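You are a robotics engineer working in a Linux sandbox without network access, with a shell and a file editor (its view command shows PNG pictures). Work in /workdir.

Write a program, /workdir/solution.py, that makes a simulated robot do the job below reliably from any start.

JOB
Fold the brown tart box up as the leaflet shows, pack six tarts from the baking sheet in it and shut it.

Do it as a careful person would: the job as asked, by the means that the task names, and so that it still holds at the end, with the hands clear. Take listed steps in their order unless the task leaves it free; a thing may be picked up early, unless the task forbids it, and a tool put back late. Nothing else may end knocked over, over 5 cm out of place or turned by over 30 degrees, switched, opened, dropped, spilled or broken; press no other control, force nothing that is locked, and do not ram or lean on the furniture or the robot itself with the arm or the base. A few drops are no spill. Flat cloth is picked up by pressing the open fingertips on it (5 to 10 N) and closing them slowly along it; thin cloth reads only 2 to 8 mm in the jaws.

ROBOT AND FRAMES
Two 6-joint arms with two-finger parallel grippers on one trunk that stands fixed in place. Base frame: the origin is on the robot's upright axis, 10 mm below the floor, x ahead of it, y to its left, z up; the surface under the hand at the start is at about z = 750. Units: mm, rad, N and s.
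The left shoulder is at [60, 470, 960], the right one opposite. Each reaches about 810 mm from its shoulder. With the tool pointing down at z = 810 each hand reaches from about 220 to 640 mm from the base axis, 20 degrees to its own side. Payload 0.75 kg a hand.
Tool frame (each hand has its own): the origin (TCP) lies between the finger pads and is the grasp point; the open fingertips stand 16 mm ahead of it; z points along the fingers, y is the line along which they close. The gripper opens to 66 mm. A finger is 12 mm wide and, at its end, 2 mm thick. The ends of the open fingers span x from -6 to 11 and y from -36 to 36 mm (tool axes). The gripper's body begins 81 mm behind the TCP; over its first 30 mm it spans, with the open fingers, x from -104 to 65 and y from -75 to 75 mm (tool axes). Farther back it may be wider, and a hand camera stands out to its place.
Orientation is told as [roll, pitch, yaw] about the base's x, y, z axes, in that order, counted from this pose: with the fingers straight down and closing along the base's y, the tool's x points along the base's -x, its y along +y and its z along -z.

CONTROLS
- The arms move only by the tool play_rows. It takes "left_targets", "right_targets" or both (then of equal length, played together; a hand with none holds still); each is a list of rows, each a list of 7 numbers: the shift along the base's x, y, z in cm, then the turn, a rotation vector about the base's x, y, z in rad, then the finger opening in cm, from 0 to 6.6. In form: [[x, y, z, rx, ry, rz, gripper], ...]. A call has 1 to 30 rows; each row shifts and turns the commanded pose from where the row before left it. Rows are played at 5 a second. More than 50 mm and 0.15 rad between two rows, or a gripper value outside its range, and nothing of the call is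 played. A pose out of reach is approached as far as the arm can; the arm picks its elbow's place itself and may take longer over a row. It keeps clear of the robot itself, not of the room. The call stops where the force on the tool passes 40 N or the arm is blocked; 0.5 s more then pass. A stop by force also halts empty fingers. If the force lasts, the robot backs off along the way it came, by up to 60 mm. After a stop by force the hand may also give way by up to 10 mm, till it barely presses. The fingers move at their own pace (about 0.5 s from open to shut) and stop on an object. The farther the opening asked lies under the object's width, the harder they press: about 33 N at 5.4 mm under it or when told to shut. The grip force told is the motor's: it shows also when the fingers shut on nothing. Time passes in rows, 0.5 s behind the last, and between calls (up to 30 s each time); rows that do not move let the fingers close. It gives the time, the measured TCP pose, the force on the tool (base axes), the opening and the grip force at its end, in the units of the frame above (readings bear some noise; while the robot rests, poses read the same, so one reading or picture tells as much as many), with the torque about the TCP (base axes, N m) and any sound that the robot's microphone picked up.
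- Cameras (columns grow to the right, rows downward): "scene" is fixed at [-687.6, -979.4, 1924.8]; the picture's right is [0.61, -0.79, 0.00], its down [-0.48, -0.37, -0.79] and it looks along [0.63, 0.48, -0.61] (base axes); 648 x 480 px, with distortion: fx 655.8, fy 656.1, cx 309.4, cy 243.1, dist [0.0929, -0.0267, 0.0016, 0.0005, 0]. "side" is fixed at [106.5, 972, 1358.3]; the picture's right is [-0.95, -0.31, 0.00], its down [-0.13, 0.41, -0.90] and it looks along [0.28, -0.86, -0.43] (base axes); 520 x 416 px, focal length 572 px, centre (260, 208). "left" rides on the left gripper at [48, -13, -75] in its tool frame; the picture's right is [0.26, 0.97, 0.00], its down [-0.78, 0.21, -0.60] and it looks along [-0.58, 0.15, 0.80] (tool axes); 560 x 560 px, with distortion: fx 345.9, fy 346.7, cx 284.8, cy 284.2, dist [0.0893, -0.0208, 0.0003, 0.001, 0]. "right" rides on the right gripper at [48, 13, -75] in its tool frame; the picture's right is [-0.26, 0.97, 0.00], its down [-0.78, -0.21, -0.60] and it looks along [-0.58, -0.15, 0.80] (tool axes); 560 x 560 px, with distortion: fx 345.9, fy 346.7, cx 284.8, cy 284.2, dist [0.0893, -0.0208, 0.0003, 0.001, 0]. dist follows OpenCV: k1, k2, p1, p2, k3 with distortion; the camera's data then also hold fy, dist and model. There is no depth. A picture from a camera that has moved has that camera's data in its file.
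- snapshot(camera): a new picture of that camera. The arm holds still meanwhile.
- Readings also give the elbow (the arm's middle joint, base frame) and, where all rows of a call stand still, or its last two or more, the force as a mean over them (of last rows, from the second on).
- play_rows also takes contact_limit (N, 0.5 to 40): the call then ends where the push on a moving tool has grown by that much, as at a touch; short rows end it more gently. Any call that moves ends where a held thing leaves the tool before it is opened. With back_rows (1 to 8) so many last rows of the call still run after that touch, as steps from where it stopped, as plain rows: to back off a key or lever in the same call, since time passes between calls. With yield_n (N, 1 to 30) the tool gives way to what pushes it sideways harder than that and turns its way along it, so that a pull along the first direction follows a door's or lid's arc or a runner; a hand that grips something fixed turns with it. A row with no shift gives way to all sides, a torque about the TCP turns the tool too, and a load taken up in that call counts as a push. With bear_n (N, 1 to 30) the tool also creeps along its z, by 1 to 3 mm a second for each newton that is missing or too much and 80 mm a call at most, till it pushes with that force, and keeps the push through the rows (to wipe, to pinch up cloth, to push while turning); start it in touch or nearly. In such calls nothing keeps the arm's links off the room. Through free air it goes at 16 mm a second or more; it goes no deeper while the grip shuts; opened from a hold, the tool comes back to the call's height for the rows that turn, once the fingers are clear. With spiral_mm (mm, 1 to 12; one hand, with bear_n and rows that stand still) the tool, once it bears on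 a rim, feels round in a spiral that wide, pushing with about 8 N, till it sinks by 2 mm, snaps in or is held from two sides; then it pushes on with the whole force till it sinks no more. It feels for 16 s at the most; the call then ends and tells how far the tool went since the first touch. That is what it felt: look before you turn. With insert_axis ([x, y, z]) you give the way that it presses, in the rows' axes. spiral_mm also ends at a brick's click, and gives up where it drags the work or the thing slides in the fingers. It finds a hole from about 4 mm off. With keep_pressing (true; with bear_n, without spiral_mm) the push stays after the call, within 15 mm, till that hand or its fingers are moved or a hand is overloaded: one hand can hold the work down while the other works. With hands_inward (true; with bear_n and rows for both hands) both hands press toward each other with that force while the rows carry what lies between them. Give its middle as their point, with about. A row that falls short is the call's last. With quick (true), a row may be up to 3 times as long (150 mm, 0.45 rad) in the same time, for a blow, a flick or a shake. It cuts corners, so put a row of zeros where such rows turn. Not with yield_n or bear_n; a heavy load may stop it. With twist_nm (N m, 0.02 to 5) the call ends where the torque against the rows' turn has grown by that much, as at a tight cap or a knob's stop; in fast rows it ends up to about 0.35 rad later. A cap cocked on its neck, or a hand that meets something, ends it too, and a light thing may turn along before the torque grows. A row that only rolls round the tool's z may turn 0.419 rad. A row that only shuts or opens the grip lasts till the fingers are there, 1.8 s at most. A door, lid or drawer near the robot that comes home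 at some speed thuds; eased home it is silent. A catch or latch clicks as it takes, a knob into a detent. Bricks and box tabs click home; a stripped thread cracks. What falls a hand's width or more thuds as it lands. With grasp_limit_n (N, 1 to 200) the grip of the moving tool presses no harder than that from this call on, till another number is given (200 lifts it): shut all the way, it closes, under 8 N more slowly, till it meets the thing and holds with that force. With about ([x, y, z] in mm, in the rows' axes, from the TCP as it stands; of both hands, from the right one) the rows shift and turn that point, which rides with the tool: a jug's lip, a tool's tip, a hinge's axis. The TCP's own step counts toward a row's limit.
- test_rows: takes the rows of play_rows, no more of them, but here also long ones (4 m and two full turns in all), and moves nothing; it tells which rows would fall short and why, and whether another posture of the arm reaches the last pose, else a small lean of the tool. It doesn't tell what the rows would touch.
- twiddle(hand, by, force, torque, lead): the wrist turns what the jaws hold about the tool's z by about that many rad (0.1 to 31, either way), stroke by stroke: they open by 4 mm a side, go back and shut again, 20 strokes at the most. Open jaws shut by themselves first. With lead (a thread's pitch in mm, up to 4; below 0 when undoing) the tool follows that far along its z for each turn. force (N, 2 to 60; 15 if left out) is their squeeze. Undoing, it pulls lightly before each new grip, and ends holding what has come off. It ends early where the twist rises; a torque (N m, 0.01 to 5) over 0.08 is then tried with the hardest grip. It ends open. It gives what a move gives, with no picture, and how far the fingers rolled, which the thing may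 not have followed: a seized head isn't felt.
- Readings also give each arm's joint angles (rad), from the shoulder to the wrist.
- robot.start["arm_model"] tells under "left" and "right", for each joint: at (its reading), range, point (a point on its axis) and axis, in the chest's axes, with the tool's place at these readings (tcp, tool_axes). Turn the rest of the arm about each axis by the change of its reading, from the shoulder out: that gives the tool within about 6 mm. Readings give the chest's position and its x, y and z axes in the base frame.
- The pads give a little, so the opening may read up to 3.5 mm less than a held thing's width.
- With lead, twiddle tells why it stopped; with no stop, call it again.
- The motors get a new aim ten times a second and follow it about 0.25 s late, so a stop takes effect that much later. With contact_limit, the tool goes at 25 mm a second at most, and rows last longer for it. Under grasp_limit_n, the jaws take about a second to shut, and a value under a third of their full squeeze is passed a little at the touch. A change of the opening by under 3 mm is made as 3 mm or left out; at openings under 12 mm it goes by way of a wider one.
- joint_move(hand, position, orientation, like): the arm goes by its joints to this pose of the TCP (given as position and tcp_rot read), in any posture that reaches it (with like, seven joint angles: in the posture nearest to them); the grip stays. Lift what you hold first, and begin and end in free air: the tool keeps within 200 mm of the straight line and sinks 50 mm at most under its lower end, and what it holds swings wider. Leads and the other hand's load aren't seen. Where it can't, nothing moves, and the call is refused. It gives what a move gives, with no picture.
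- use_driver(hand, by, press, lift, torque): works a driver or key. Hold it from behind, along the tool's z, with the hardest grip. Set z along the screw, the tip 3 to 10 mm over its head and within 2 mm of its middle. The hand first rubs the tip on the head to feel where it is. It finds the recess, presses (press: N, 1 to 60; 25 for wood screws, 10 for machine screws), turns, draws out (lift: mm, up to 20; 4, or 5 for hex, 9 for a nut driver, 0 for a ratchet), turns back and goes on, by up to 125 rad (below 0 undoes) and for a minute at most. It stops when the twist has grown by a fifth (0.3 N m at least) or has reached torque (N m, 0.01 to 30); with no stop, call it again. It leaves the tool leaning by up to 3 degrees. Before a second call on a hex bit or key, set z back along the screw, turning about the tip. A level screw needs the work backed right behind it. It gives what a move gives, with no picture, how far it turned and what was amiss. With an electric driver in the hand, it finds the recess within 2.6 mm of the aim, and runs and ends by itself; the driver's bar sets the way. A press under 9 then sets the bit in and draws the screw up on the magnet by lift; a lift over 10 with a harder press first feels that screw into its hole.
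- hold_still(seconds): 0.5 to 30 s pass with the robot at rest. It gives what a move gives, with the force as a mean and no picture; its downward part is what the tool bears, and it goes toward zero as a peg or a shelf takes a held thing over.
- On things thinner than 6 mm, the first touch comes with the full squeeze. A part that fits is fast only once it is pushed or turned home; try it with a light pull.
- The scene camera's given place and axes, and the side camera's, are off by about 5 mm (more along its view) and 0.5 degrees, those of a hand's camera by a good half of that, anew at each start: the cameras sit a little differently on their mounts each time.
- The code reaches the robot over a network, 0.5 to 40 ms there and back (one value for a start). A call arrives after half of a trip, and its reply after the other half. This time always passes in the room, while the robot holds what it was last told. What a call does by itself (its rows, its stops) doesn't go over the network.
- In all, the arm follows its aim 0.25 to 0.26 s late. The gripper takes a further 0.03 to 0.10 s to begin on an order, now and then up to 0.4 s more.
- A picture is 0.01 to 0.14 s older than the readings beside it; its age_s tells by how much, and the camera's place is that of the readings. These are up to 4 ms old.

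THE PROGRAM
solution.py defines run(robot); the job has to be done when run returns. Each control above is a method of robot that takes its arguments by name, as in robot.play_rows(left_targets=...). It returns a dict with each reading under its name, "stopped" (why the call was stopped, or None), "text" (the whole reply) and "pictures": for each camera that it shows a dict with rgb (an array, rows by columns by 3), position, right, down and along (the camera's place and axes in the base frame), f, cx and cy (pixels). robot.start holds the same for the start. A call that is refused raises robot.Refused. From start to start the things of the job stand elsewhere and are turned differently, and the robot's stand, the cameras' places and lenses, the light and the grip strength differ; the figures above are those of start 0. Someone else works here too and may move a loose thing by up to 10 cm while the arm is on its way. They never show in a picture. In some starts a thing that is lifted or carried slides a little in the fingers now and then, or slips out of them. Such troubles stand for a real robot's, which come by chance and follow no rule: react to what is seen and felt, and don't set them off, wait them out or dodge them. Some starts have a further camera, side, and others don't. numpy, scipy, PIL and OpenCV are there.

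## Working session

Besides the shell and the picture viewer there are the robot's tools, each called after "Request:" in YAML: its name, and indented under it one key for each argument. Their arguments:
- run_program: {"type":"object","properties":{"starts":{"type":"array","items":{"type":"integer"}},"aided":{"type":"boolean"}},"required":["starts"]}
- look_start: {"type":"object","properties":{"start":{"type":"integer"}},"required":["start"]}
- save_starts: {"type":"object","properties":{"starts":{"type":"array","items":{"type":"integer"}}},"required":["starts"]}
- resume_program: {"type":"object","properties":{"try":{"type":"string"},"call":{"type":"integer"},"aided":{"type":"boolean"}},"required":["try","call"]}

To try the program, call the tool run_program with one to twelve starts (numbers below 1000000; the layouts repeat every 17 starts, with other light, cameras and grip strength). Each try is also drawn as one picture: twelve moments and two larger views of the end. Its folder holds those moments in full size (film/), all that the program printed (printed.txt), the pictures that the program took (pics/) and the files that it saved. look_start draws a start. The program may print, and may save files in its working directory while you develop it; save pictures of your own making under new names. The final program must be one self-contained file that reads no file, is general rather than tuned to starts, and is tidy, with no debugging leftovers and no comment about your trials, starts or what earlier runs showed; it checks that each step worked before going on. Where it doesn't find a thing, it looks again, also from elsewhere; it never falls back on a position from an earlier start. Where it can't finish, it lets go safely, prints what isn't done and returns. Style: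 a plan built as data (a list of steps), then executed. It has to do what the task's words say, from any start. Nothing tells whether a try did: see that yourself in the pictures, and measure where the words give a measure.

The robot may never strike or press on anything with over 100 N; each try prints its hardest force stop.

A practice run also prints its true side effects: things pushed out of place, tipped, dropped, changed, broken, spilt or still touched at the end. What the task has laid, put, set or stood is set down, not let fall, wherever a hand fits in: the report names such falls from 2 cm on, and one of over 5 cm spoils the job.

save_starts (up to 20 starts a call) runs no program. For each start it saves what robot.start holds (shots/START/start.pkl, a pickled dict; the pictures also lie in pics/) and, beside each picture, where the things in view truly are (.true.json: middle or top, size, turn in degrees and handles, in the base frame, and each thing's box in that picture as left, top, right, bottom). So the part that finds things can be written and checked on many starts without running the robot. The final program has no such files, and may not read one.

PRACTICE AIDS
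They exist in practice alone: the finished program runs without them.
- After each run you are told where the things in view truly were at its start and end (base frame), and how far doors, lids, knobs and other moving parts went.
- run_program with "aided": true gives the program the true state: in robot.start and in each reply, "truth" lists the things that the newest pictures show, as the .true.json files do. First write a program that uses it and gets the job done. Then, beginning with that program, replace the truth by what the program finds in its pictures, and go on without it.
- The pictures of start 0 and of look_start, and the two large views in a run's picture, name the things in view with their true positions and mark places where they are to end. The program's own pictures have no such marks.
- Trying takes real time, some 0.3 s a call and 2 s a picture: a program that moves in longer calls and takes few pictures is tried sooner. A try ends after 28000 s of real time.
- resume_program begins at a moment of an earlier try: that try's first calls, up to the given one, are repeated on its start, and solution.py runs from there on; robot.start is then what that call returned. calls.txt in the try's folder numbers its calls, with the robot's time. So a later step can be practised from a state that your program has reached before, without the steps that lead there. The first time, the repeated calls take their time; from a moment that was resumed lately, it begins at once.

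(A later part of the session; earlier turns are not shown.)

```bash
cd /workdir && cat src/a_arm.py src/e_bench.py src/z_dev.py dev/r2.py dev/mk.sh
```

```text
import contextlib
import copy
import itertools
import re
from dataclasses import dataclass, field, replace

import cv2
import numpy as np
from scipy.optimize import least_squares
from scipy.spatial.distance import cdist
from scipy.spatial.transform import Rotation

X, Y, Z = np.eye(3)
DOWN = np.diag([-1.0, 1.0, -1.0])
HANDS = ("left", "right")


class Failed(Exception):
    """A step could not be done."""


class Stopped(Exception):
    """The robot ended a move early."""


class Unreachable(Exception):
    """No posture of the arm gives the pose."""


def vec(*values):
    return np.array(values, float)


def cos(degrees):
    return np.cos(np.radians(degrees))


def sin(degrees):
    return np.sin(np.radians(degrees))


def heading(degrees):
    return vec(cos(degrees), sin(degrees), 0)


def spin(rotation_vector):
    return cv2.Rodrigues(np.asarray(rotation_vector, float))[0]


def turn(axis, degrees):
    return spin(np.radians(degrees) * axis)


def rotation_vector(matrix):
    return Rotation.from_matrix(matrix).as_rotvec()


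def unit(vectors):
    return vectors / np.linalg.norm(vectors, axis=-1, keepdims=True)


def camera_axes(picture):
    return Rotation.from_matrix(np.c_[picture["right"], picture["down"], picture["along"]]).as_matrix()


def tool(yaw, tilt=0.0, toward=0.0):
    """Tool axes: the hand camera looks toward `yaw`; the fingers lean by `tilt` to point toward `toward`."""
    return turn(heading(toward - 90), tilt) @ turn(Z, yaw) @ DOWN


@dataclass
class Pose:
    """The point between the fingertips, the tool axes, the opening, and a force to bear with at `lever` along y."""
    p: np.ndarray
    R: np.ndarray
    gap: float
    force: np.ndarray = field(default_factory=lambda: np.zeros(3))
    lever: float = 0.0

    def moved(self, way, **changes):
        return replace(self, p=self.p + way, **changes)

    def up(self, height, **changes):
        return self.moved(height * Z, force=np.zeros(3), **changes)

    def back(self, distance):
        return self.moved(-distance * self.R[:, 2])

    def fingertips(self):
        return self.p + np.outer((-0.5, 0.5), self.gap * self.R[:, 1])


# ---------------------------------------------------------------- the arms

UPPER_ARM, FOREARM, WRIST_TO_TCP, TCP_TO_TIPS = vec(59.55, 0, 300), 300.0, 199.8, 16.0
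JOINT_RANGE = np.array([[-3.05, 3.05], [-1.81, 1.22], [0.04, 3.1], [-3.05, 3.05], [-1.83, 2.19], [-3.05, 3.05]])
JOINT_STIFFNESS = vec(65, 330, 300, 15, 55, 15)
JOINT_FRICTION = vec(3.5, 12, 7, 15, 6, 15) / 1000
USUAL_POSTURE = vec(0, 0, 1, 0, 1, 0)
ROBOT_FRONT, ROBOT_DECK = 174.0, 850.0


class Arm:
    """Kinematics of one arm, with its calibration and a model of its sag and friction."""

    def __init__(self, name):
        self.name = name
        self.side = 1.0 if name == "right" else -1.0
        self.shoulder = vec(60, -470 * self.side, 960)
        self.errors = np.zeros(15)
        self.offsets, self.shift = self.errors[:6], self.errors[6:9]
        self.direction, self.travel, self.trim = np.zeros(6), np.zeros(6), 0.0
        self.lag = np.c_[np.zeros(6), vec(0, 0.003, 0.002, 0.04, 0.02, 0), -JOINT_FRICTION, np.zeros(6)]
        spreads = ((0, 0), (0.002, 0.001), (0.004, 0.002), (0.03, 0.01), (0.02, 0.005), (0, 0))
        self.lag_covariance = np.array([np.diag([0.006, sag, 0.004, load]) ** 2 for sag, load in spreads])

    def links(self, q):
        """Points on the six joint axes, the axes, the TCP and the tool axes."""
        waist = spin(self.side * q[0] * Z)
        upper = waist @ spin(q[1] * Y)
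        fore = upper @ spin(q[2] * Y)
        rolled = fore @ spin(self.side * q[3] * Z)
        R = rolled @ spin(q[4] * Y) @ spin(self.side * q[5] * Z)
        elbow = self.shoulder + upper @ UPPER_ARM
        wrist = elbow + FOREARM * fore[:, 2]
        points = np.array([self.shoulder, self.shoulder, elbow, wrist, wrist, wrist])
        axes = np.array([self.side * Z, waist[:, 1], waist[:, 1], self.side * fore[:, 2], rolled[:, 1],
                         self.side * R[:, 2]])
        return points, axes, wrist + WRIST_TO_TCP * R[:, 2], R

    def joints(self, tcp, R, near):
        wrist = tcp - WRIST_TO_TCP * R[:, 2] - self.shoulder
        upper, crank = np.linalg.norm(UPPER_ARM), np.arctan2(UPPER_ARM[0], UPPER_ARM[2])
        cosine = (wrist @ wrist - upper ** 2 - FOREARM ** 2) / (2 * upper * FOREARM)
        if abs(cosine) > 1:
            raise Unreachable
        bend, waist = np.arccos(cosine), np.arctan2(wrist[1], wrist[0])
        shoulder = (np.arctan2(np.hypot(wrist[0], wrist[1]), wrist[2]) - crank
                    - np.arctan2(FOREARM * np.sin(bend), upper + FOREARM * cosine))
        M = (spin(waist * Z) @ spin((shoulder + bend + crank) * Y)).T @ R
        options = []
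        for flip in (1, -1):
            q = vec(self.side * waist, shoulder, bend + crank,
                    self.side * np.arctan2(flip * M[1, 2], flip * M[0, 2]), flip * np.arccos(np.clip(M[2, 2], -1, 1)),
                    self.side * np.arctan2(flip * M[2, 1], -flip * M[2, 0]))
            if (q > JOINT_RANGE[:, 0]).all() and (q < JOINT_RANGE[:, 1]).all():
                options.append(q)
        if not options:
            raise Unreachable
        return min(options, key=lambda q: np.abs(q - near) @ [1, 1, 1, 2, 1, 1])

    def solve(self, pose, near):
        """The joint readings at which the fingertips truly stand at the pose."""
        return self.joints(pose.p - TCP_TO_TIPS * pose.R[:, 2] - self.shift, pose.R, near) - self.offsets

    def ease(self, q):
        """Roughly how many mm the hand may still move before it is out of reach or the wrist has to flip."""
        q = q + self.offsets
        stretch = np.linalg.norm(self.links(q)[0][3] - self.shoulder)
        return min(2 * (598 - stretch), stretch - 215, 200 * (abs(q[4]) - 0.2),
                   200 * (q - JOINT_RANGE[:, 0]).min() - 10, 200 * (JOINT_RANGE[:, 1] - q).min() - 10)

    def tips(self, q=None):
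        _, _, tcp, R = self.links((self.q if q is None else q) + self.offsets)
        return Pose(tcp + self.shift + TCP_TO_TIPS * R[:, 2], R, self.gap)

    def camera(self, q, errors=None):
        """The hand camera's true place and axes, given the errors of the joints, the shoulder and the mount."""
        errors = self.errors if errors is None else errors
        _, _, tcp, R = self.links(q + errors[:6])
        return tcp + errors[6:9] + R @ (self.mount[0] + errors[9:12]), R @ spin(errors[12:]) @ self.mount[1]

    def find_mount(self, picture):
        _, _, tcp, R = self.links(self.q)
        self.mount = (picture["position"] - tcp) @ R, R.T @ camera_axes(picture)

    def read(self, reply):
        q = np.array(reply[self.name + "_joint angles"])[[0, 1, 3, 4, 5, 6]]
        points, axes, tcp, _ = self.links(q)
        jacobian = np.cross(axes, tcp - points)[:3].T
        finer = np.linalg.lstsq(jacobian, reply[self.name + "_position"] - tcp, rcond=0.05)[0]
        self.q = q + np.r_[np.clip(finer, -0.001, 0.001), 0, 0, 0]
        self.gap = reply[self.name + "_finger_gap"]
        self.grip = reply[self.name + "_gripper_force"]
        self.force = np.array(reply[self.name + "_ft_force"])

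    def lag_terms(self, q, direction):
        points, axes, _, R = self.links(q)
        shoulder, elbow, wrist = points[1:4]
        centres = np.array([0.3 * shoulder + 0.7 * elbow, 0.65 * elbow + 0.35 * wrist, 0.17 * elbow + 0.83 * wrist,
                            wrist + R @ vec(0, 0, 47), wrist + R @ vec(10, 0, 105)])
        carried = np.triu(np.ones((6, 5)), -1) * vec(0.79, 0.32, 0.41, 0.115, 0.59)
        arms = carried @ centres - carried.sum(1)[:, None] * points
        weight = 9.81e-3 * (arms[:, 0] * axes[:, 1] - arms[:, 1] * axes[:, 0])
        return np.c_[np.ones(6), weight, direction, direction * (np.abs(weight) - [0, 6, 3, 0, 0, 0])]

    def command(self, q, pose):
        """The TCP pose to ask for, so that the soft joints come to q and bear with the pose's force."""
        step, self.planned = q - self.planned, q
        self.travel = np.where(step * self.direction >= 0, self.travel, 0) + np.abs(step)
        self.direction = np.clip(self.direction + step / 0.002, -1, 1)
        direction = self.direction.copy()
        if pose.force[2] < -3:
            direction[1] = 0.6 + 0.4 * direction[1]
        points, axes, tcp, R = self.links(q)
        torque = np.cross(axes, tcp + R @ vec(0, pose.lever, TCP_TO_TIPS) - points) @ pose.force * (1 + self.trim) / 1000
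        self.asked = q - (self.lag_terms(q, direction) * self.lag).sum(1) + torque / JOINT_STIFFNESS
        return self.links(self.asked)[2:]

    def lose_track(self):
        """Reckon the commanded pose from the readings, as at the start or after a stop."""
        self.planned, self.goal, self.anchored, self.direction = self.q, self.tips(), False, np.zeros(6)
        self.aim = self.command(self.q, self.goal)

    def regulate(self):
        """Trim a firm press by what the motors tell, so that it is neither too slight nor near the force stop."""
        press = -self.goal.force[2]
        change = min(max(press - self.force[2], 0), max(29, press + 6) - np.linalg.norm(self.force))
        self.trim = np.clip(self.trim + change / press, -0.5, 0.4) if press > 15 else 0.0

    def learn(self):
        """Refine sag and friction from where a move through free air has come to rest."""
        for j, terms in enumerate(self.lag_terms(self.q, self.direction)):
            miss = self.q[j] - self.asked[j] - self.lag[j] @ terms
            if self.travel[j] > 0.03 and abs(miss) < 0.08:
                spread = self.lag_covariance[j] @ terms
                gain = spread / (terms @ spread + 0.002 ** 2)
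                self.lag[j] += gain * miss
                self.lag_covariance[j] -= np.outer(gain, spread)

    def line(self, start, goal, q, speed):
        """Joint postures and poses, one for each row, along the straight way from start to goal."""
        swing = rotation_vector(goal.R @ start.R.T)
        rows = int(max(np.linalg.norm(goal.p - start.p), 100 * np.linalg.norm(swing), abs(goal.gap - start.gap) / 2,
                       np.linalg.norm(goal.force - start.force)) / speed) + 1
        path = []
        for t in np.arange(1, rows + 1) / rows:
            pose = Pose(start.p + t * (goal.p - start.p), spin(t * swing) @ start.R, start.gap + t * (goal.gap - start.gap),
                        start.force + t * (goal.force - start.force), start.lever + t * (goal.lever - start.lever))
            before, q = q, self.solve(pose, q)
            parts = int(np.abs(q - before).max() / 0.15) + 1
            path += [(before + (q - before) * (k + 1) / parts, pose) for k in range(parts)]
        return path


class Mover:
    """Plays paths on the robot and keeps track of what each arm was last told."""

    def __init__(self, robot):
        self.robot = robot
        self.arms, self.clicks = {name: Arm(name) for name in HANDS}, 0
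        self.take(robot.start)
        for arm in self.arms.values():
            arm.lose_track()

    def take(self, reply):
        self.reply = reply
        self.clicks += sum(line.count("click") for line in reply["text"].splitlines() if line.startswith("heard"))
        for arm in self.arms.values():
            arm.read(reply)

    def anchor(self, arm):
        """Make the commanded pose a known one, a little above where the hand is in free air."""
        tcp, R = arm.links(arm.q)[2:]
        with contextlib.suppress(self.robot.Refused):
            self.take(self.robot.joint_move(hand=arm.name, position=(tcp + 15 * Z).tolist(),
                                            orientation=Rotation.from_matrix(R @ DOWN).as_euler("xyz").tolist(),
                                            like=np.insert(arm.q, 2, 0).tolist()))
            arm.aim, arm.planned, arm.goal, arm.anchored = (tcp + 15 * Z, R), arm.q, arm.tips(), True

    def play(self, arm, path, holding=False, **options):
        """Play the path; unless something is being carried, go on where the robot merely misses a thing in the jaws."""
        rows, places = [], []
        for place, (q, pose) in enumerate(path):
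            aim = arm.command(q, pose)
            shift, swing = aim[0] - arm.aim[0], rotation_vector(aim[1] @ arm.aim[1].T)
            parts = int(max(np.linalg.norm(shift) / 48, np.linalg.norm(swing) / 0.145)) + 1
            rows += [np.r_[shift / 10 / parts, swing / parts, np.clip(pose.gap, 0, 66) / 10].tolist()] * parts
            places += [place] * parts
            arm.aim, arm.goal = aim, pose
        for first in range(0, len(rows), 30):
            self.take(self.robot.play_rows(**{arm.name + "_targets": rows[first:first + 30]}, **options))
            reason = self.reply["stopped"] or ("the arm fell short" if "out of reach" in self.reply["text"] else "")
            if reason:
                for each in self.arms.values():
                    each.lose_track()
                if holding or "left the tool" not in reason:
                    raise Stopped(reason)
                row = re.search(r"in row (\d+)", self.reply["text"])
                done = min(first + (int(row.group(1)) if row else 30), len(rows))
                rest = path[places[done - 1]:]
                return self.play(arm, arm.line(arm.goal, rest[0][1], arm.q, 5) + rest[1:], **options)
        arm.regulate()

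    def glide(self, arm, *poses, speed=6, **options):
        """Go through the poses in straight lines, by `speed` mm a row."""
        path, start = [(arm.planned, None)], arm.goal
        for pose in poses:
            path += arm.line(start, pose, path[-1][0], speed)
            start = pose
        self.play(arm, path[1:], **options)

    def swing(self, arm, route, pose):
        """Go through free air along the postures of the route, the last of which gives the pose."""
        postures = route[:1]
        for q in route[1:]:
            way = np.linalg.norm(arm.tips(q).p - arm.tips(postures[-1]).p)
            postures += list(np.linspace(postures[-1], q, int(max(np.abs(q - postures[-1]).max() / 0.13, way / 35)) + 2))[1:]
        postures.insert(-1, 0.3 * postures[-2] + 0.7 * postures[-1])
        self.play(arm, [(q, pose) for q in postures[1:]])
        arm.learn()


# ---------------------------------------------------------------- moving among things

def block(*spans):
    return np.array(list(itertools.product(*(np.linspace(a, b, int((b - a) / 40) + 2) for a, b in spans))))


HAND_BODY = np.r_[block((-30, 30), (-75, 75), (-151, -97)), block((-106, -40), (-22, 22), (-151, -104)),
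                  block((40, 65), (-25, 25), (-111, -84)), block((-30, 30), (-32, 32), (-246, -190))]


def hand_points(pose):
    return pose.p + np.r_[HAND_BODY, finger(pose.gap, 1, step=36), finger(pose.gap, -1, step=36)] @ pose.R.T


def aimed(place, target, yaw):
    """An open hand at the place whose camera has the target in clear view."""
    way = unit(target - 50 * heading(yaw) - place)
    return Pose(place, tool(yaw, np.degrees(np.arccos(-way[2])), np.degrees(np.arctan2(way[1], way[0]))), 66)


class Bench(Mover):
    """The robot at its table: it knows the room and the box, and finds ways clear of them."""

    def __init__(self, robot):
        super().__init__(robot)
        self.left, self.right = self.arms["left"], self.arms["right"]
        self.room, self.box, self.first_views = Room(745.0), None, {}
        for arm in self.arms.values():
            picture = self.robot.snapshot(camera=arm.name)["pictures"][arm.name]
            arm.find_mount(picture)
            self.first_views[arm.name] = View(picture, arm)
            self.anchor(arm)

    def other(self, arm):
        return self.left if arm is self.right else self.right

    def clearance(self, arm, q, gap, over_sheet=SHEET_HEIGHT):
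        """How far the hand is from the things on the table and from the robot's own deck."""
        _, _, tcp, R = arm.links(q)
        as_read = hand_points(Pose(tcp + TCP_TO_TIPS * R[:, 2], R, gap))
        return min(self.room.clearance(hand_points(replace(arm.tips(q), gap=gap)), over_sheet),
                   np.maximum(as_read[:, 0] - ROBOT_FRONT, as_read[:, 2] - ROBOT_DECK).min(),
                   np.maximum(np.hypot(*(as_read - arm.shoulder).T[:2]) - 105, as_read[:, 2] - 1030).min())

    def free_air(self, arm, q):
        points = hand_points(arm.tips(q))
        gaps = [self.clearance(arm, q, arm.gap), points[:, 2].min() - self.room.level - 10,
                cdist(points, hand_points(self.other(arm).tips())).min() - 20]
        if self.box:
            card = self.box.cloud()
            gaps.append(np.maximum(cdist(points[:, :2], card[:, :2]) - 20, points[:, 2:] - card[:, 2]).min())
        return min(gaps)

    def travel(self, arm, pose, near=USUAL_POSTURE):
        """Go to the pose by the joints, with the arm raised on the way as far as is needed."""
        if not arm.anchored:
            self.anchor(arm)
        start, goal = arm.planned, arm.solve(pose, near)
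        wanted = min(25, self.free_air(arm, start), self.free_air(arm, goal)) - 3
        routes = []
        for lift in (0, 0.1, 0.2, 0.35, 0.5):
            raised = [np.clip(q - lift * vec(0, 1, 0.3, 0, 0, 0), *JOINT_RANGE.T) for q in (start, goal)] if lift else []
            route = [start, *raised, goal]
            room = min(self.free_air(arm, q) for a, b in zip(route, route[1:])
                       for q in np.linspace(a, b, int(np.abs(b - a) @ [12, 12, 10, 4, 4, 2]) + 2))
            routes.append((room, -lift, route))
            if room >= wanted:
                break
        self.swing(arm, max(routes)[2], pose)

    def park(self, arm):
        pose = Pose(vec(300, -400 * arm.side, self.room.level + 260), tool(20 * arm.side), 66)
        if np.linalg.norm(arm.goal.p - pose.p) > 40:
            self.travel(arm, pose)

    def back_off(self):
        """Let go, and lift both hands clear of whatever they are at."""
        for _, arm in itertools.product(range(4), (self.right, self.left)):
            here = arm.tips()
            if here.p[2] < self.room.level + 170:
                eased = here.up(4, gap=min(arm.gap + 8, 66))
                clear = eased.back(45).up(15, gap=max(eased.gap, 40))
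                with contextlib.suppress(Stopped, Unreachable):
                    self.glide(arm, eased, clear, clear.up(max(self.room.level + 190 - clear.p[2], 0)),
                               speed=10, grasp_limit_n=200)

    def picture(self, arm):
        self.take(self.robot.hold_still(seconds=0.5))
        return View(self.robot.snapshot(camera=arm.name)["pictures"][arm.name], arm)

    def views_from(self, arm, poses):
        for pose in poses:
            try:
                self.travel(arm, pose)
                yield self.picture(arm)
            except Stopped:
                self.back_off()

    def foreseen(self, arm, pose):
        """The edges of the box that the camera would have in view from the pose."""
        view = copy.copy(self.first_views[arm.name])
        view.eye, view.axes = arm.camera(arm.solve(pose, USUAL_POSTURE))
        return view.edges(self.box, 1)

    def comfortable(self, arm, pose):
        try:
            q = arm.solve(pose, USUAL_POSTURE)
        except Unreachable:
            return False
        return arm.ease(q) > 10 and self.free_air(arm, q) > 20

    # ------------------------------------------------------------ the first look round

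    def overviews(self, arm):
        places = {"right": ((230, -250, 0), (330, -520, 80), (240, -480, 0), (370, -90, -90), (260, -60, 10)),
                  "left": ((330, 420, -70), (250, 300, 0), (270, 100, 0), (400, 120, 50))}
        return [Pose(vec(x, y, self.room.level + 290), tool(yaw), 66) for x, y, yaw in places[arm.name]]

    def calibration_poses(self, arm, count):
        """Poses as unlike each other as can be, from which much of the blank's outline is seen."""
        options = []
        for x, y, height, yaw in itertools.product((250, 340, 430), range(-550, 351, 100), (130, 250), range(-135, 136, 45)):
            place = vec(x, y, self.room.level + height)
            along = np.clip(0.6 * self.box.local(place)[1], -200, 90)
            pose = aimed(place, self.box.origin + along * heading(self.box.yaw + 90), yaw)
            if pose.R[2, 2] < -cos(48) and self.comfortable(arm, pose):
                q = arm.solve(pose, USUAL_POSTURE)
                if abs(q[3]) < 1.6 and abs(q[5]) < 2.2 and looseness(self.foreseen(arm, pose).slope).trace() < 2.5:
                    options.append((q * [3, 1.5, 1.5, 1.5, 1.5, 1], pose))
        chosen = options[:1]
        while len(chosen) < min(count, len(options)):
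            chosen.append(max(options, key=lambda option: min(np.linalg.norm(option[0] - q) for q, _ in chosen)))
        return [pose for _, pose in sorted(chosen, key=lambda option: option[0][5])]

    def find_blank(self, views):
        """The best of the places at which the pictures may show the flat blank."""
        places = [(merit(place, [view]), place) for view in views
                  for place in likely_places(Box(vec(350, -200, self.room.level), 0), view) if sight_blank(view, place)]
        if not places:
            raise Failed("the flat box is not to be seen")
        return max(places, key=lambda place: place[0])[1]

    def survey(self):
        """Look round, and once more if the pictures do not agree, as when a thing has been moved meanwhile."""
        with contextlib.suppress(Failed):
            return self.look_round()
        self.look_round()

    def look_round(self):
        """Find the blank, calibrate both arms on its outline, and map the table."""
        views, sightings, self.box = [], [], None
        for arm in (self.right, self.left):
            self.park(self.other(arm))
            first = list(self.views_from(arm, self.overviews(arm)))
            self.box = self.box or self.find_blank(first)
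            for view in itertools.chain(first, self.views_from(arm, self.calibration_poses(arm, 9))):
                views.append(view)
                if sighting := sight_blank(view, self.box):
                    sightings.append(sighting)
                    self.box, _ = calibrate(self.arms, self.box, sightings)
        for reach in (12, 4):
            sightings = [sighting for view in views if (sighting := sight_blank(view, self.box, reach))]
            self.box, misfits = calibrate(self.arms, self.box, sightings)
        dbg('survey', self.box.origin, round(self.box.yaw, 1), [sum(s.view.arm is a for s in sightings) for a in (self.right, self.left)], np.sort(misfits)[-4:])  # DEV
        if min(sum(each.view.arm is arm for each in sightings) for arm in self.arms.values()) < 6 or misfits.max() > 15:
            raise Failed("the pictures of the flat box do not agree")
        for view in views:
            view.eye, view.axes = view.arm.camera(view.q)
        room = Room(self.box.origin[2])
        room.chart(views, self.box)
        self.room = room


# ---------------------------------------------------------------- DEV ONLY
import os, pickle, time, traceback, builtins
np.set_printoptions(precision=1, suppress=True, linewidth=200)
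def short(n):
    if not n.startswith('brown'): return n
    return n[15:].replace('left','far').replace('right','near').replace('lid ','') or 'floor'
def abbr(k): return {'front wall':'c1','wall top':'c2','inner wall':'c3','back wall':'c4'}.get(k) or (''.join(w[0] for w in k.split()).upper() if ' ' in k else k)
class Logger:
    def __init__(s,robot):
        s._r=robot; s.start=robot.start; s.Refused=robot.Refused; s._f=open('log.pkl','wb'); s.n=0; s.truth={}; s.old={}; s._put('start',{},robot.start)
    def _put(s,name,kw,o):
        for t in o.get('truth',[]): s.truth[short(t['name'])]=t
        s.tarts=[t for t in o.get('truth',[]) if t['name']=='tart']
        for l in o['text'].split('\n') if name not in ('start','snapshot') else []:
            if l and not l.startswith(('left_','right_','clock','chest','right joints','left joints','stops so')): dbg(f'#{s.n} TEXT',l[:130])
        e={k:v for k,v in o.items() if k not in('pictures','text')}
        e['pictures']={c:{**p,'rgb':cv2.imencode('.jpg',p['rgb'],[1,97,cv2.IMWRITE_JPEG_SAMPLING_FACTOR,cv2.IMWRITE_JPEG_SAMPLING_FACTOR_444])[1]} for c,p in o.get('pictures',{}).items()}
        pickle.dump((name,kw,e),s._f); s._f.flush()
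    def __getattr__(s,name):
        def f(**kw):
            s.n+=1
            o=getattr(s._r,name)(**kw); s._put(name,kw,o); return o
        return f
    def state(s):
        if 'floor' not in s.truth: return ''
        b=s.truth['floor']; now={k:round(t['now']) for k,t in s.truth.items() if 'now' in t}; now['box']=(*map(int,b['centre'][:2]),round((b['yaw'])%360-180))+((b['tilt'],) if b['tilt'] else ()); old=s.old; s.old=now
        return ' '.join(f"{abbr(k)}={v}".replace(' ','') for k,v in now.items() if old.get(k,0)!=v)
_dbg=open('dbg.txt','w')
def dbg(*a): _dbg.write(' '.join(map(str,a))+'\n'); _dbg.flush()
def true_box(T,z):
    b=T['floor']; box=Box(vec(*b['centre'][:2],z),b['yaw']%360-180)
    for k in PANELS: box.angles[k]=T.get(k,{}).get('now',0.0)
    return box
_det=open('det.txt','w')
_dbg0=dbg
def det(*a): _det.write(' '.join(map(str,a))+'\n'); _det.flush()
def dbg(*a): _dbg0(*a); det(*a)
def _off(s,box):
    if 'floor' not in s.robot.truth: return ''
    B=true_box(s.robot.truth,box.origin[2]); return f"off {B.local(box.origin)[:2].round()} {box.yaw-B.yaw:.0f}"
def _report(s,box,views,creases):
    T=s.robot.truth; tr=lambda k:T.get(k,{}).get('now',0.0); s.robot.state()
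    dbg(f'#{s.robot.n} look',box.origin[:2].round(),round(box.yaw),'%.0f/%.0f'%agreement(box,views),s.off(box),*[f"{abbr(k)}={box.angles[k]:.0f}"+(f"({tr(k):.0f})" if T else '') for k in CREASES if k in creases or T and abs(box.angles[k]-tr(k))>6])
def _show(s,a,move,felt):
    n=s.number; t=a.tips(); R=turn(Z,s.box.yaw)
    if move.poses or move.gap is not None: det(f"   #{s.robot.n} {a.name[0]}{n}",s.box.local(t.p).round(),'e',felt.miss.round(),'z',np.sort(felt.fingertips[-1][:,2]),'F',(a.force@R).round(),f'g {a.gap:.0f}/{a.goal.gap:.0f} {a.grip:.0f}',s.robot.state(),*(['O',felt.offset] if any(move.heed) else []))
Folder.off,Folder.report,Folder.show=_off,_report,_show
def save_state(m,k):
    pickle.dump(dict(n=m.robot.n,k=k,next=PLAN[min(k,len(PLAN)-1)].name,box=(m.box.origin,m.box.yaw,m.box.angles),room={a:np.float16(b) if a[:4]=='from' else b for a,b in vars(m.room).items() if a!='grid'},
      arms={h:(a.errors,a.lag,a.lag_covariance) for h,a in m.arms.items()},truth=m.robot.truth),open(f'state{k}.pkl','wb'))
def load_state(m,S):
    m.box=Box(*S['box']); m.room=Room(S['room']['level']); vars(m.room).update({a:np.float32(b) if a[:4]=='from' else b for a,b in S['room'].items()})
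    for h,a in m.arms.items(): a.errors[:],a.lag,a.lag_covariance=S['arms'][h]
def dev_run(robot,last=99):
    import glob
    first=0; L=Logger(robot); S=None
    if robot.start['clock']>1:
        key=np.r_[robot.start['left_position'],robot.start['right_position'],robot.start['clock']]
        d,f=min((np.abs(np.load(f)-key)@[1,1,1,1,1,1,.01],f) for f in glob.glob('/workdir/runs/*/key*.npy'))
        S=pickle.load(open(f.replace('key','state').replace('npy','pkl'),'rb')); first=S['k']; L.n=S['n']; L.truth={**S['truth'],**L.truth}; dbg('resumed',f[14:],round(d,1)); pickle.dump(S,open('first.pkl','wb')); pickle.dump(S,open('state1.pkl','wb'))
    m=WORKER(L); t0=time.time(); c0=time.process_time()
    if S:
        load_state(m,S)
        if 'next' in S: first=[s.name for s in PLAN].index(S['next'])
        elif first>14: first+=1
        if first>15: m.lock(LOCKED_TRAY)
        if first>22: m.empty=False
    for k,step in list(enumerate(PLAN))[first:last+1]:
        dbg(f'-- {k} {step.name} #{L.n} t={m.reply["clock"]:.0f}')
        try: step.action(m,*step.details)
        except Failed as e: dbg('FAILED',e); break
        save_state(m,k+1); np.save(f'key{k+1}.npy',np.r_[m.reply['left_position'],m.reply['right_position'],m.reply['clock']])
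    dbg(f'end #{L.n} t={m.reply["clock"]:.0f} real {time.time()-t0:.0f} cpu {time.process_time()-c0:.0f}')
def _rt(s,tarts):
    o=''
    if s.robot.tarts:
        B=true_box(s.robot.truth,s.robot.truth['floor']['foot_top_z'][0])
        o=' '.join('(%.0f,%.0f,%.0f%s)'%(*B.local(np.array(t['centre'])),f",T{t['tilt']}" if t['tilt'] else '') for t in s.robot.tarts if within_walls(B.local(np.array(t['centre'])))>0 or t['tilt'])
    dbg(f'#{s.robot.n} tarts',len(tarts)); det('   in',*[s.box.local(t)[:2].round() for t in tarts],'|',*[f'{x*100:.0f}' for x in SCORES],'| true',o)
Packer.report_tarts=_rt
WORKER=Packer
def run(robot): dev_run(robot)
cd /workdir; cat src/[a-z]_*.py $(for f in "$@"; do echo dev/$f; done) > solution.py
```

```bash
cd /workdir && cat src/b_box.py; cat dev/att.py; cat dev/s.sh; cat dev/r5.py dev/r6.py; cat dev/ed.py
```

```text
# ---------------------------------------------------------------- the box

CARD = 3.0


@dataclass
class Panel:
    """A face of the flat blank: the face it hangs on, a point of that crease, the way out from it, its outline."""
    parent: str
    crease: tuple
    outward: float
    outline: list

    @property
    def length(self):
        return max((np.array(self.outline) - self.crease) @ heading(self.outward)[:2])


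def mirrored(points):
    return [(-x, y) for x, y in reversed(points)]


def blank():
    """The faces in the box's frame: x toward the far side, y toward the front, origin under the floor's middle."""
    def both(half):
        return half + mirrored(half)

    panels = {
        "floor": Panel("", (0, 0), 0, both([(106.4, -81.6), (106.4, 81.6)])),
        "front wall": Panel("floor", (0, 81.6), 90, both([(108, 81.6), (108, 132.7)])),
        "wall top": Panel("front wall", (0, 132.7), 90, both([(104.2, 132.7), (103.8, 139.4)])),
        "inner wall": Panel("wall top", (0, 139.4), 90, both([(103.8, 139.4), (101.1, 186.8)])),
        "back wall": Panel("floor", (0, -81.6), -90, both([(106.5, -132.6), (106.5, -81.6)])),
        "lid": Panel("back wall", (0, -132.6), -90, both([(102.2, -285.6), (102.2, -132.6)])),
        "flap": Panel("lid", (0, -285.6), -90, both([(85.6, -328), (97.3, -285.6)])),
    }
    for name, sign in (("far", 1), ("near", -1)):
        def place(points):
            return points if sign > 0 else mirrored(points)

        ear = [(109.5, 78.2), (155.6, 78.2), (155.6, 116.5), (145.8, 136.1), (109.5, 136.1)]
        wing = [(102.2, -278.8), (145, -262), (145, -186), (136, -168.3), (125.2, -152.3), (112.9, -141.4), (102.2, -138.4)]
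        side = [(106.4, -78.2), (157.6, -78.2), (157.6, 78.2), (106.4, 78.2)]
        panels[name + " side"] = Panel("floor", (106.4 * sign, 20 - 20 * sign), 90 - 90 * sign, place(side))
        panels[name + " front ear"] = Panel(name + " side", (106.4 * sign, 78.2), 90, place(ear))
        panels[name + " back ear"] = Panel(name + " side", (106.4 * sign, -78.2), -90,
                                           place([(x, -y) for x, y in reversed(ear)]))
        panels[name + " wing"] = Panel("lid", (102.2 * sign, -224), 90 - 90 * sign, place(wing))
    return panels


PANELS = blank()
SIDES, WINGS = ("far side", "near side"), ("far wing", "near wing")
EARS = ("far front ear", "near front ear", "far back ear", "near back ear")
LOCKED_TRAY = dict.fromkeys((*SIDES, *EARS[:2], "front wall", "wall top", "inner wall"), 90.0)
BEARING_POINTS = np.array([(x * side, y, 0) for x, y in ((100, 75), (100, -75), (30, -210)) for side in (-1, 1)])


@dataclass
class Box:
    """Where the box is, and how far each crease is folded, in degrees."""
    origin: np.ndarray
    yaw: float
    angles: dict = field(default_factory=lambda: dict.fromkeys(PANELS, 0.0))

    def folded(self, folds):
        return replace(self, angles={**self.angles, **folds})

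    def bent(self, locked):
        """The creases that may stand at any angle; folding a side bends its ears a little."""
        return [name for name, panel in PANELS.items() if name not in locked
                and (self.angles[name] > 5 or name in EARS and self.angles[panel.parent] > 60)]

    def place(self, pose):
        """The pose, given in the box's frame, in the base frame."""
        R = turn(Z, self.yaw)
        return replace(pose, p=self.origin + R @ pose.p, R=R @ pose.R, force=R @ pose.force)

    def local(self, point):
        return (point - self.origin) @ turn(Z, self.yaw)

    def frames(self):
        """For each face, the rotation and shift that take its flat coordinates to the base frame."""
        frames = {"floor": (turn(Z, self.yaw), self.origin)}
        for name, panel in PANELS.items():
            if panel.parent:
                R, t = frames[panel.parent]
                fold, pivot = turn(heading(panel.outward - 90), self.angles[name]), vec(*panel.crease, CARD / 2)
                frames[name] = (R @ fold, t + R @ (pivot - fold @ pivot))
        return frames

    def hinges(self, frames):
        """A point on each crease, and its axis."""
        hinges = [(frames[panel.parent], panel) for panel in PANELS.values() if panel.parent]
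        return (np.array([t + R @ vec(*panel.crease, CARD / 2) for (R, t), panel in hinges]),
                np.array([R @ heading(panel.outward - 90) for (R, _), panel in hinges]))

    def corners(self):
        return {name: t + np.array(PANELS[name].outline) @ R[:, :2].T for name, (R, t) in self.frames().items()}

    def cloud(self):
        """Points spread over the edges and the diagonals of all faces."""
        return np.concatenate([np.linspace(a, b, int(np.linalg.norm(b - a) / 35) + 1, endpoint=False)
                               for corners in self.corners().values() for a, b in itertools.combinations(corners, 2)]
                              + list(self.corners().values()))

    def card_behind(self, eye, points):
        """How far beyond each point the line of sight first meets card."""
        nearest = np.full(len(points), np.inf)
        for name, (R, t) in self.frames().items():
            start, way = (eye - t) @ R, (points - eye) @ R
            corners = np.array(PANELS[name].outline)
            normals = (np.roll(corners, -1, 0) - corners) @ [[0, -1], [1, 0]]
            for level in (0, CARD):
                share = (level - start[2]) / way[:, 2]
                inside = (normals @ (start[:2] + share[:, None] * way[:, :2]).T
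                          <= (normals * corners).sum(1)[:, None]).all(0)
                nearest = np.where(inside & (share > 0), np.minimum(nearest, share), nearest)
        return (nearest - 1) * np.linalg.norm(points - eye, axis=1)
"""att.py RUN step attempt[,attempt]: compact det lines of attempts (split at looks) of a step; no attempt = list"""
import sys,re
d,k=sys.argv[1],sys.argv[2]; t=open(f'/workdir/runs/{d}/det.txt').read()
t=re.split(r'\n-- ',t); t=[x for x in t if x.startswith(k+' ')][0]
parts=re.findall(r'.*?#\d+ look[^\n]*',t,re.S)
if len(sys.argv)<4:
    for i,p in enumerate(parts): print(i,p.count('\n'),re.sub(r'\s+',' ',p.split('\n')[-1])[:110])
else:
  for i in sys.argv[3].split(','):
    L=parts[int(i)].split('\n')[1:]
    if len(sys.argv)>4: L=L[slice(*[int(x) if x else None for x in sys.argv[4].split(':')])]
    for l in L:
        if 'left the tool' in l: continue
        l=re.sub(r' +',' ',l).replace('. ',' ').replace('.]',']').replace('[ ','[').replace('-0 ','0 ').replace('-0]','0]')
        if len(sys.argv)<6: l=re.sub(r' z \[.*?\]','',l)
        print(re.sub(r'^ #\d+ ','',l)[:140])
cd /workdir; python3 dev/sum.py ${1:--} ${2:-1} ${3:-99} | sed 's/ OFF([^)]*)//g; s/mv([^)]*)/mv/g; s/^\([0-9]*\)#[0-9]*:/[\1]/; s/ real.*//' | tr '\n' ' ' | sed 's/== /\n/g; s/c2=//g; s/ c3=/\//g' | cut -c1-${4:-900}; echo
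def run(robot): dev_run(robot,14)

PLAN[1:]=[*[folding(f"fold the {side} up", {side: 85}, fold_face, side, 174, 57, 145, wanted=w, enough=w, tries=t) for side,w,t in zip(SIDES,(66,8),(5,1))],
  folding("break the wall top's crease", hood(20, 0), break_wall_top, wanted=17, enough=0, tries=3),
  folding("fold the far wing up", {'far wing': 20}, fold_face, 'far wing', 168, 48, wanted=8, enough=0, tries=3),
  folding("fold the flap up", {"flap": 20}, fold_face, "flap", 100, 26, wanted=8, enough=0, tries=3)]
WORKER=Packer
def run(robot): dev_run(robot)
"""ed(file, old, new): exact replacement that must match once; cut(file, start, end, new)"""
import glob
def _p(f): return glob.glob(f'/workdir/src/{f}_*.py')[0] if len(f)==1 else '/workdir/'+f
def ed(f,old,new,n=1):
    s=open(_p(f)).read(); assert s.count(old)==n or (n==0 and old in s),(f,s.count(old),old[:70]); open(_p(f),'w').write(s.replace(old,new))
def cut(f,a,b,new):
    s=open(_p(f)).read(); assert s.count(a)==1,(f,s.count(a),a); i=s.index(a); j=s.index(b,i+len(a)) if b else len(s); open(_p(f),'w').write(s[:i]+new+s[j:])
```

```bash
cd /workdir && sh dev/s.sh 071 7 14 700 | sed -E 's/-?[0-9]+\((-?[0-9]+)\)/\1/g'; echo; sh dev/s.sh 081 7 14 700 | sed -E 's/-?[0-9]+\((-?[0-9]+)\)/\1/g'
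```

```text
071_start19 [7] 7/6; 11/15;  [8] 8/18; 8/26; 8/30; 8/33;  [9] 11/57;  [10] 12/79;  [11] c1=20 12/80; c1=36 12/80;  [12] 12/80 NS=90;  [13] mv 12/80 FS=74; 12/79 FS=88;  [14] mv c1=32 12/79; gl2/96 BACK('the box has moved') #883 heard: thud c1=48 12/80 0/677; c1=48 12/80 0/681; c1=48 12/80 0/678; c1=48 12/80 0/681; FAILED the box is not to be seen end #943 t=1708 
071_start21 FAILED the fold does not hold end #513 t=908 
071_start22 [7] mv 1/1; 2/11; 3/22;  [8] 2/31; 2/41;  [9] 4/63;  [10] 5/84;  [11] mv c1=-0 5/84; c1=17 5/84; c1=27 5/84; c1=46 5/84;  [12] 5/84 NS=86;  [13] 5/84 FS=88;  [14] mv c1=44 5/84; #813 heard: click, click c1=90 80/99 FFE=90 NFE=90; end #1458 t=2762 
071_start23 [7] mv 0/0; 7/5; 12/13;  [8] mv 11/13; 9/20; 9/27; 9/37;  [9] 12/58;  [10] 13/80;  [11] mv c1=-0 13/79; c1=18 13/80; c1=32 13/79; mv c1=29 13/79; c1=50 13/71;  [12] 13/71 NS=85;  [13] mv 13/71 FS=75; 13/71 FS=83;  [14] mv c1=47 13/71; #1147 heard: click, click c1=90 80/99 FFE=90 NFE=90; c1=90 79/100 FFE=90; c1=90 80/99 FFE=90 NFE=90; c1=90 79/100 FFE=90 NFE=90; FAILED the fold does not hold end #1754 t=3168 
071_start24 FAILED the fold does not hold end #684 t=1204 
071_start25 [7] mv 0/0; 6/9; 7/24;  [8] 5/31; 5/41;  [9] 8/63;  [10] 8/83;  [11] c1=20 8/83; c1=35 8/82;  [12] 8/82 FFE=79 NS=86;  [13] 8/82 FS=88 FFE=82;  [14] mv c1=34 8/82; gl8/89 BACK('the box has moved') c1=45 8/83 9/501; c1=45 8/83 174/401; c1=45 8/83 156/360; c1=45 8/83 188/404; FAILED the box is not to be seen end #703 t=1387 
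071_start27 [7] 9/2; 17/5;  [8] 11/11; 10/17; 10/22; mv 10/22; 9/27;  [9] 18/50;  [10] 20/72;  [11] c1=21 20/72; c1=29 20/72; mv c1=29 20/72; c1=48;  [12] NS=83;  [13] FS=86;  [14] mv c1=45 20/71; #815 heard: click, click c1=90 81/98 FFE=90; end #1433 t=2629 
071_start29  
071_start30 [7] 0/-0; 1/-0; 0/12; 0/30;  [8] 0/41; 0/46;  [9] 1/68;  [10] 1/87;  [11] c1=18 2/87; c1=35 2/87; c1=50 1/83;  [12] 1/83 NS=87;  [13] 1/83 FS=84;  [14] mv c1=48 1/83; c1=52 39/78; #818 heard: click, click c1=90 79/100 FFE=90 NFE=90; FAILED not all six tarts are seen in the box end #1736 t=3062 
071_start31 FAILED the fold does not hold end #520 t=909 
071_start32 [7] 6/5; 10/15;  [8] 9/23; 9/34; 9/37;  [9] 12/60;  [10] 12/81;  [11] c1=22 12/81; c1=35 12/76;  [12] 12/76 NS=90;  [13] c1=34 12/76 FS=80;  [14] mv c1=33 12/76; c1=45 12/76; #926!40N BACK c1=48 12/82 NFE=88 14/532; c1=48 12/82 NFE=88 15/540; c1=48 12/82 NFE=88 15/536; c1=48 12/82 NFE=88 14/534; FAILED the box is not to be seen end #991 t=1808 
071_start33 [7] 7/4; 12/11;  [8] 10/18; 9/24; 8/29; 8/30;  [9] 15/57;  [10] 15/78;  [11] c1=21 15/78; c1=39;  [12] 15/74 NS=90;  [13] 15/74 FS=83 NFE=87;  [14] mv c1=36 15/74; #654 heard: click, click c1=90 80/98; FAILED not all six tarts are seen in the box end #1712 t=2869 



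081_start19 [7] mv 0/0; 0/-0; 0/-0; 0/-0; mv 0/-0; 0/-0; 0/-0; 0/-0; 0/-0; mv 0/-0; 0/-0; 0/-0 NBE=83; 1/0; FAILED the fold does not hold end #1158 t=1657 
081_start21 [7] mv 0/0; 0/5; 0/18;  [8] -0/26; mv -0/26; -0/31; -0/34; 0/44;  [9] 1/66;  [10] mv 1/66; 2/87;  [11] c1=15 1/88; c1=35 1/88;  [12] 1/88 NS=91;  [13] 1/88 FS=82;  [14] mv c1=31 1/88; c1=48 1/88; #1094 heard: click, click c1=90 80/99; end #1848 t=3029 
081_start22 [7] 0/1; 0/10 NBE=83; 1/25 NBE=83;  [8] 0/37 NBE=83; 0/46 NBE=83;  [9] 1/67 NBE=83;  [10] 2/87 NBE=83;  [11] c1=16 1/87; c1=27 1/88; c1=44 1/83;  [12] 1/83 NS=85;  [13] 1/83 FS=86;  [14] mv c1=42 1/83; c1=48 1/88 FS=82 NS=68 52/574; c1=48 1/88; c1=47 1/88; mv c1=46 1/88; gl19/86 BACK('the box has moved') c1=48 2/88; gl20/85 c1=53 38/80; c1=53 40/77; c1=53 40/77; #1333 heard: click, click c1=90 80/99 NFE=90; end #1976 t=3434 
081_start23 [7] mv 0/0; 0/8; 0/8; mv 0/8; 0/22;  [8] -0/30; -0/34; mv -0/34; 0/36; 0/44;  [9] 1/66;  [10] 2/87;  [11] c1=15 1/88; mv c1=15 1/88; c1=32 2/88; c1=49 1/81;  [12]  [13] 1/81 FS=83;  [14] mv c1=48 1/81; c1=49 2/88; c1=53 38/79; c1=53 38/79; c1=53 38/79; c1=53 38/79; mv c1=52 38/78; c1=53 38/78 FFE=85; c1=53 38/78; mv c1=52 38/78; c1=53 38/79 FFE=85; FAILED the fold does not hold end #1430 t=2503 
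081_start24 [7] 0/0; 0/-0; 0/3; mv 0/3; 0/7; 0/22;  [8] -0/30; mv -0/30; 0/43;  [9] 1/67;  [10] 1/86;  [11] c1=14 1/86; c1=34 2/86; mv c1=33 2/86; c1=43 2/78;  [12] 2/78 NS=89;  [13] 2/78 FS=82;  [14] mv c1=41 2/78; c1=51 1/86; c1=53 39/76; gl8/93 BACK('the box has moved') c1=53 39/75; mv c1=52 39/75; c1=53 40/77; gl1/91 BACK('the box has moved') c1=53 39/74; mv c1=52 39/74; gl6/87 BACK('the box has moved') c1=53 38/75; gl10/87 #1504 right hand out of reach, approached as f BACK('the arm fell short') c1=53 39/77; mv c1=52 39/77; 
081_start25 [7] 0/0; 0/10; 0/22;  [8] 0/35; 0/44;  [9] 1/66;  [10] 2/87;  [11] c1=15 1/87; c1=32 1/87; c1=49 1/81;  [12] 1/81 NS=85;  [13] 1/81 FS=90;  [14] mv c1=47 1/81; c1=49 2/88; c1=53 38/80; c1=53 38/80; c1=53 38/80; #1049 heard: click, click c1=90 80/99 NFE=90; end #1736 t=3013 
081_start29 [7] mv 0/0; 0/2; 0/7; 0/23;  [8] 0/36; 0/45;  [9] 1/66;  [10] 2/87;  [11] c1=15 1/87; c1=31 2/87; c1=48 1/83;  [12] 1/83 NS=84;  [13] 1/83 FS=89;  [14] mv c1=47 1/83; c1=49 1/88; c1=53 31/85; BACK('the hand is held up') c1=53 31/85; BACK('the hand is held up') c1=53 31/85; mv c1=52 31/85; BACK('the hand is held up') c1=53 31/85; c1=53 31/85; mv c1=52 31/85; BACK('the hand is held up') c1=53 32/85; c1=53 32/85; FAILED the fold does not hold end #1341 t=2358 
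081_start31 [7] 0/9; 0/26;  [8] -0/30; -0/33; -0/46;  [9] 1/66;  [10] 2/87;  [11] c1=16 1/88; c1=33 2/88; c1=49 1/82;  [12] 1/82 NS=87;  [13] 1/82 FS=89 FFE=86;  [14] mv c1=47 1/82; c1=50 2/88; gl15/90 BACK('the box has moved') c1=49 2/88 NFE=87; c1=49 2/88; gl15/88 #1073 right hand out of reach, approached as f BACK('the arm fell short') c1=52 24/88; gl12/88 c1=52 38/80; c1=52 38/80; c1=52 38/79; c1=52 38/80; #1355 heard: click, click c1=90 80/99 NFE=90; end #2086 t=3512 
081_start32 [7] #589!40N BACK 0/-0; 0/0; 1/16; -0/33;  [8] 0/43;  [9] 1/67;  [10] 1/88;  [11] c1=16 1/88; c1=33 1/89; c1=48 1/81;  [12] 1/81 NS=88;  [13] 1/81 FS=86;  [14] mv c1=46 1/81; c1=49 1/89; gl1/100 BACK('the box has moved') c1=48 2/89; mv c1=48 2/89; gl19/80 BACK('the box has moved') c1=49 1/89; gl2/88 BACK('the hand is held up') c1=38 1/89 FFE=77 NBE=86; c1=38 1/89; mv c1=39 1/89; gl1/98 BACK('the box has moved') c1=49 2/89; mv c1=49 2/89; gl16/89 BACK('the box has mo
081_start33 FAILED the fold does not hold end #576 t=984 
081_start37 [7] 0/10; 0/23;  [8] mv 0/23; -2/21; -0/29; -0/33; mv -0/32; -0/46;  [9] 1/66;  [10] 2/86;  [11] c1=16 1/86; mv c1=14 1/86 NBE=84; c1=28 2/87 NBE=84; c1=48 1/83 NBE=84;  [12] mv 1/83 NS=76; 1/83 NS=89;  [13] 1/83 FS=83;  [14] mv c1=44 1/83; c1=50 1/87; gl12/100 BACK('the box has moved') c1=50 2/87; mv c1=49 2/86 FFE=82 NFE=82 NW=1; gl14/89 BACK('the box has moved') c1=50 2/87 FFE=82 NFE=83 NW=1; gl17/89 #1348 heard: click, click c1=90 80/99 NW=1; end #2032 t=
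081_start43 [7] 1/-0; 0/-0; 0/0; 0/-0; 0/-0; 0/-0; 0/-0; 0/-0; mv 0/-0; 0/-0; 0/-0; FAILED the fold does not hold end #1104 t=1705 
```

```bash
cd /workdir && python3 dev/att.py 081_start33 2 | head -8; python3 dev/att.py 081_start21 14 0
```

```text
0 9 #295 look [ 422. -229.] 0 559/597 off [-1. 2.] -1 NS=3(0)
1 41 #344 look [ 421. -229.] 1 545/598 off [-2. 2.] -0 NS=5(2)
2 54 #406 look [ 429. -228.] 1 514/572 off [-2. 2.] -1 NS=17(14)
3 10 #422 look [ 440. -227.] 1 549/636 off [-3. 2.] 0 NS=33(30)
4 5 #433 look [ 440. -227.] 1 571/648 off [-3. 2.] 0 NS=33(30)
5 5 #444 look [ 440. -227.] 1 600/653 off [-3. 3.] 0 NS=33(30)
6 5 #455 look [ 440. -227.] 1 578/654 off [-3. 2.] 0 NS=33(30)
7 5 #466 look [ 440. -226.] 1 619/653 off [-3. 3.] 0 NS=33(30)
 place -25 -> 22 [328 -270] -20 True
r0 [108 -1 82] e [2 -1 -1] F [-7 -5 3] g 45/45 0 
 glance [-1.1 -0.1] -0.0 58/58 off [10 2] 1
r1 [107 -1 22] e [1 -1 -2] F [2 0 2] g 45/45 0 
r2 [106 0 20] e [0 0 -3] F [3 2 4] g 2/0 18 c1=31 FFE=83 FS=89 box=(349,-197,5)
r3 [58 -119 22] e [1 -1 -1] F [7 3 -5] g 2/0 18 FFE=84 NFE=86 box=(317,-273,-20,1)
r4 [58 -118 22] e [1 -1 -1] F [-1 -1 0] g 45/45 0 FFE=77 FS=82 box=(317,-273,-20)
r5 [58 -120 81] e [1 -3 -3] F [1 0 -5] g 45/45 0 
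#1021 look [328 -270] -20 582/669 off [9 6] 0 c1=26(31) c2=41(1) c3=54(88)
```

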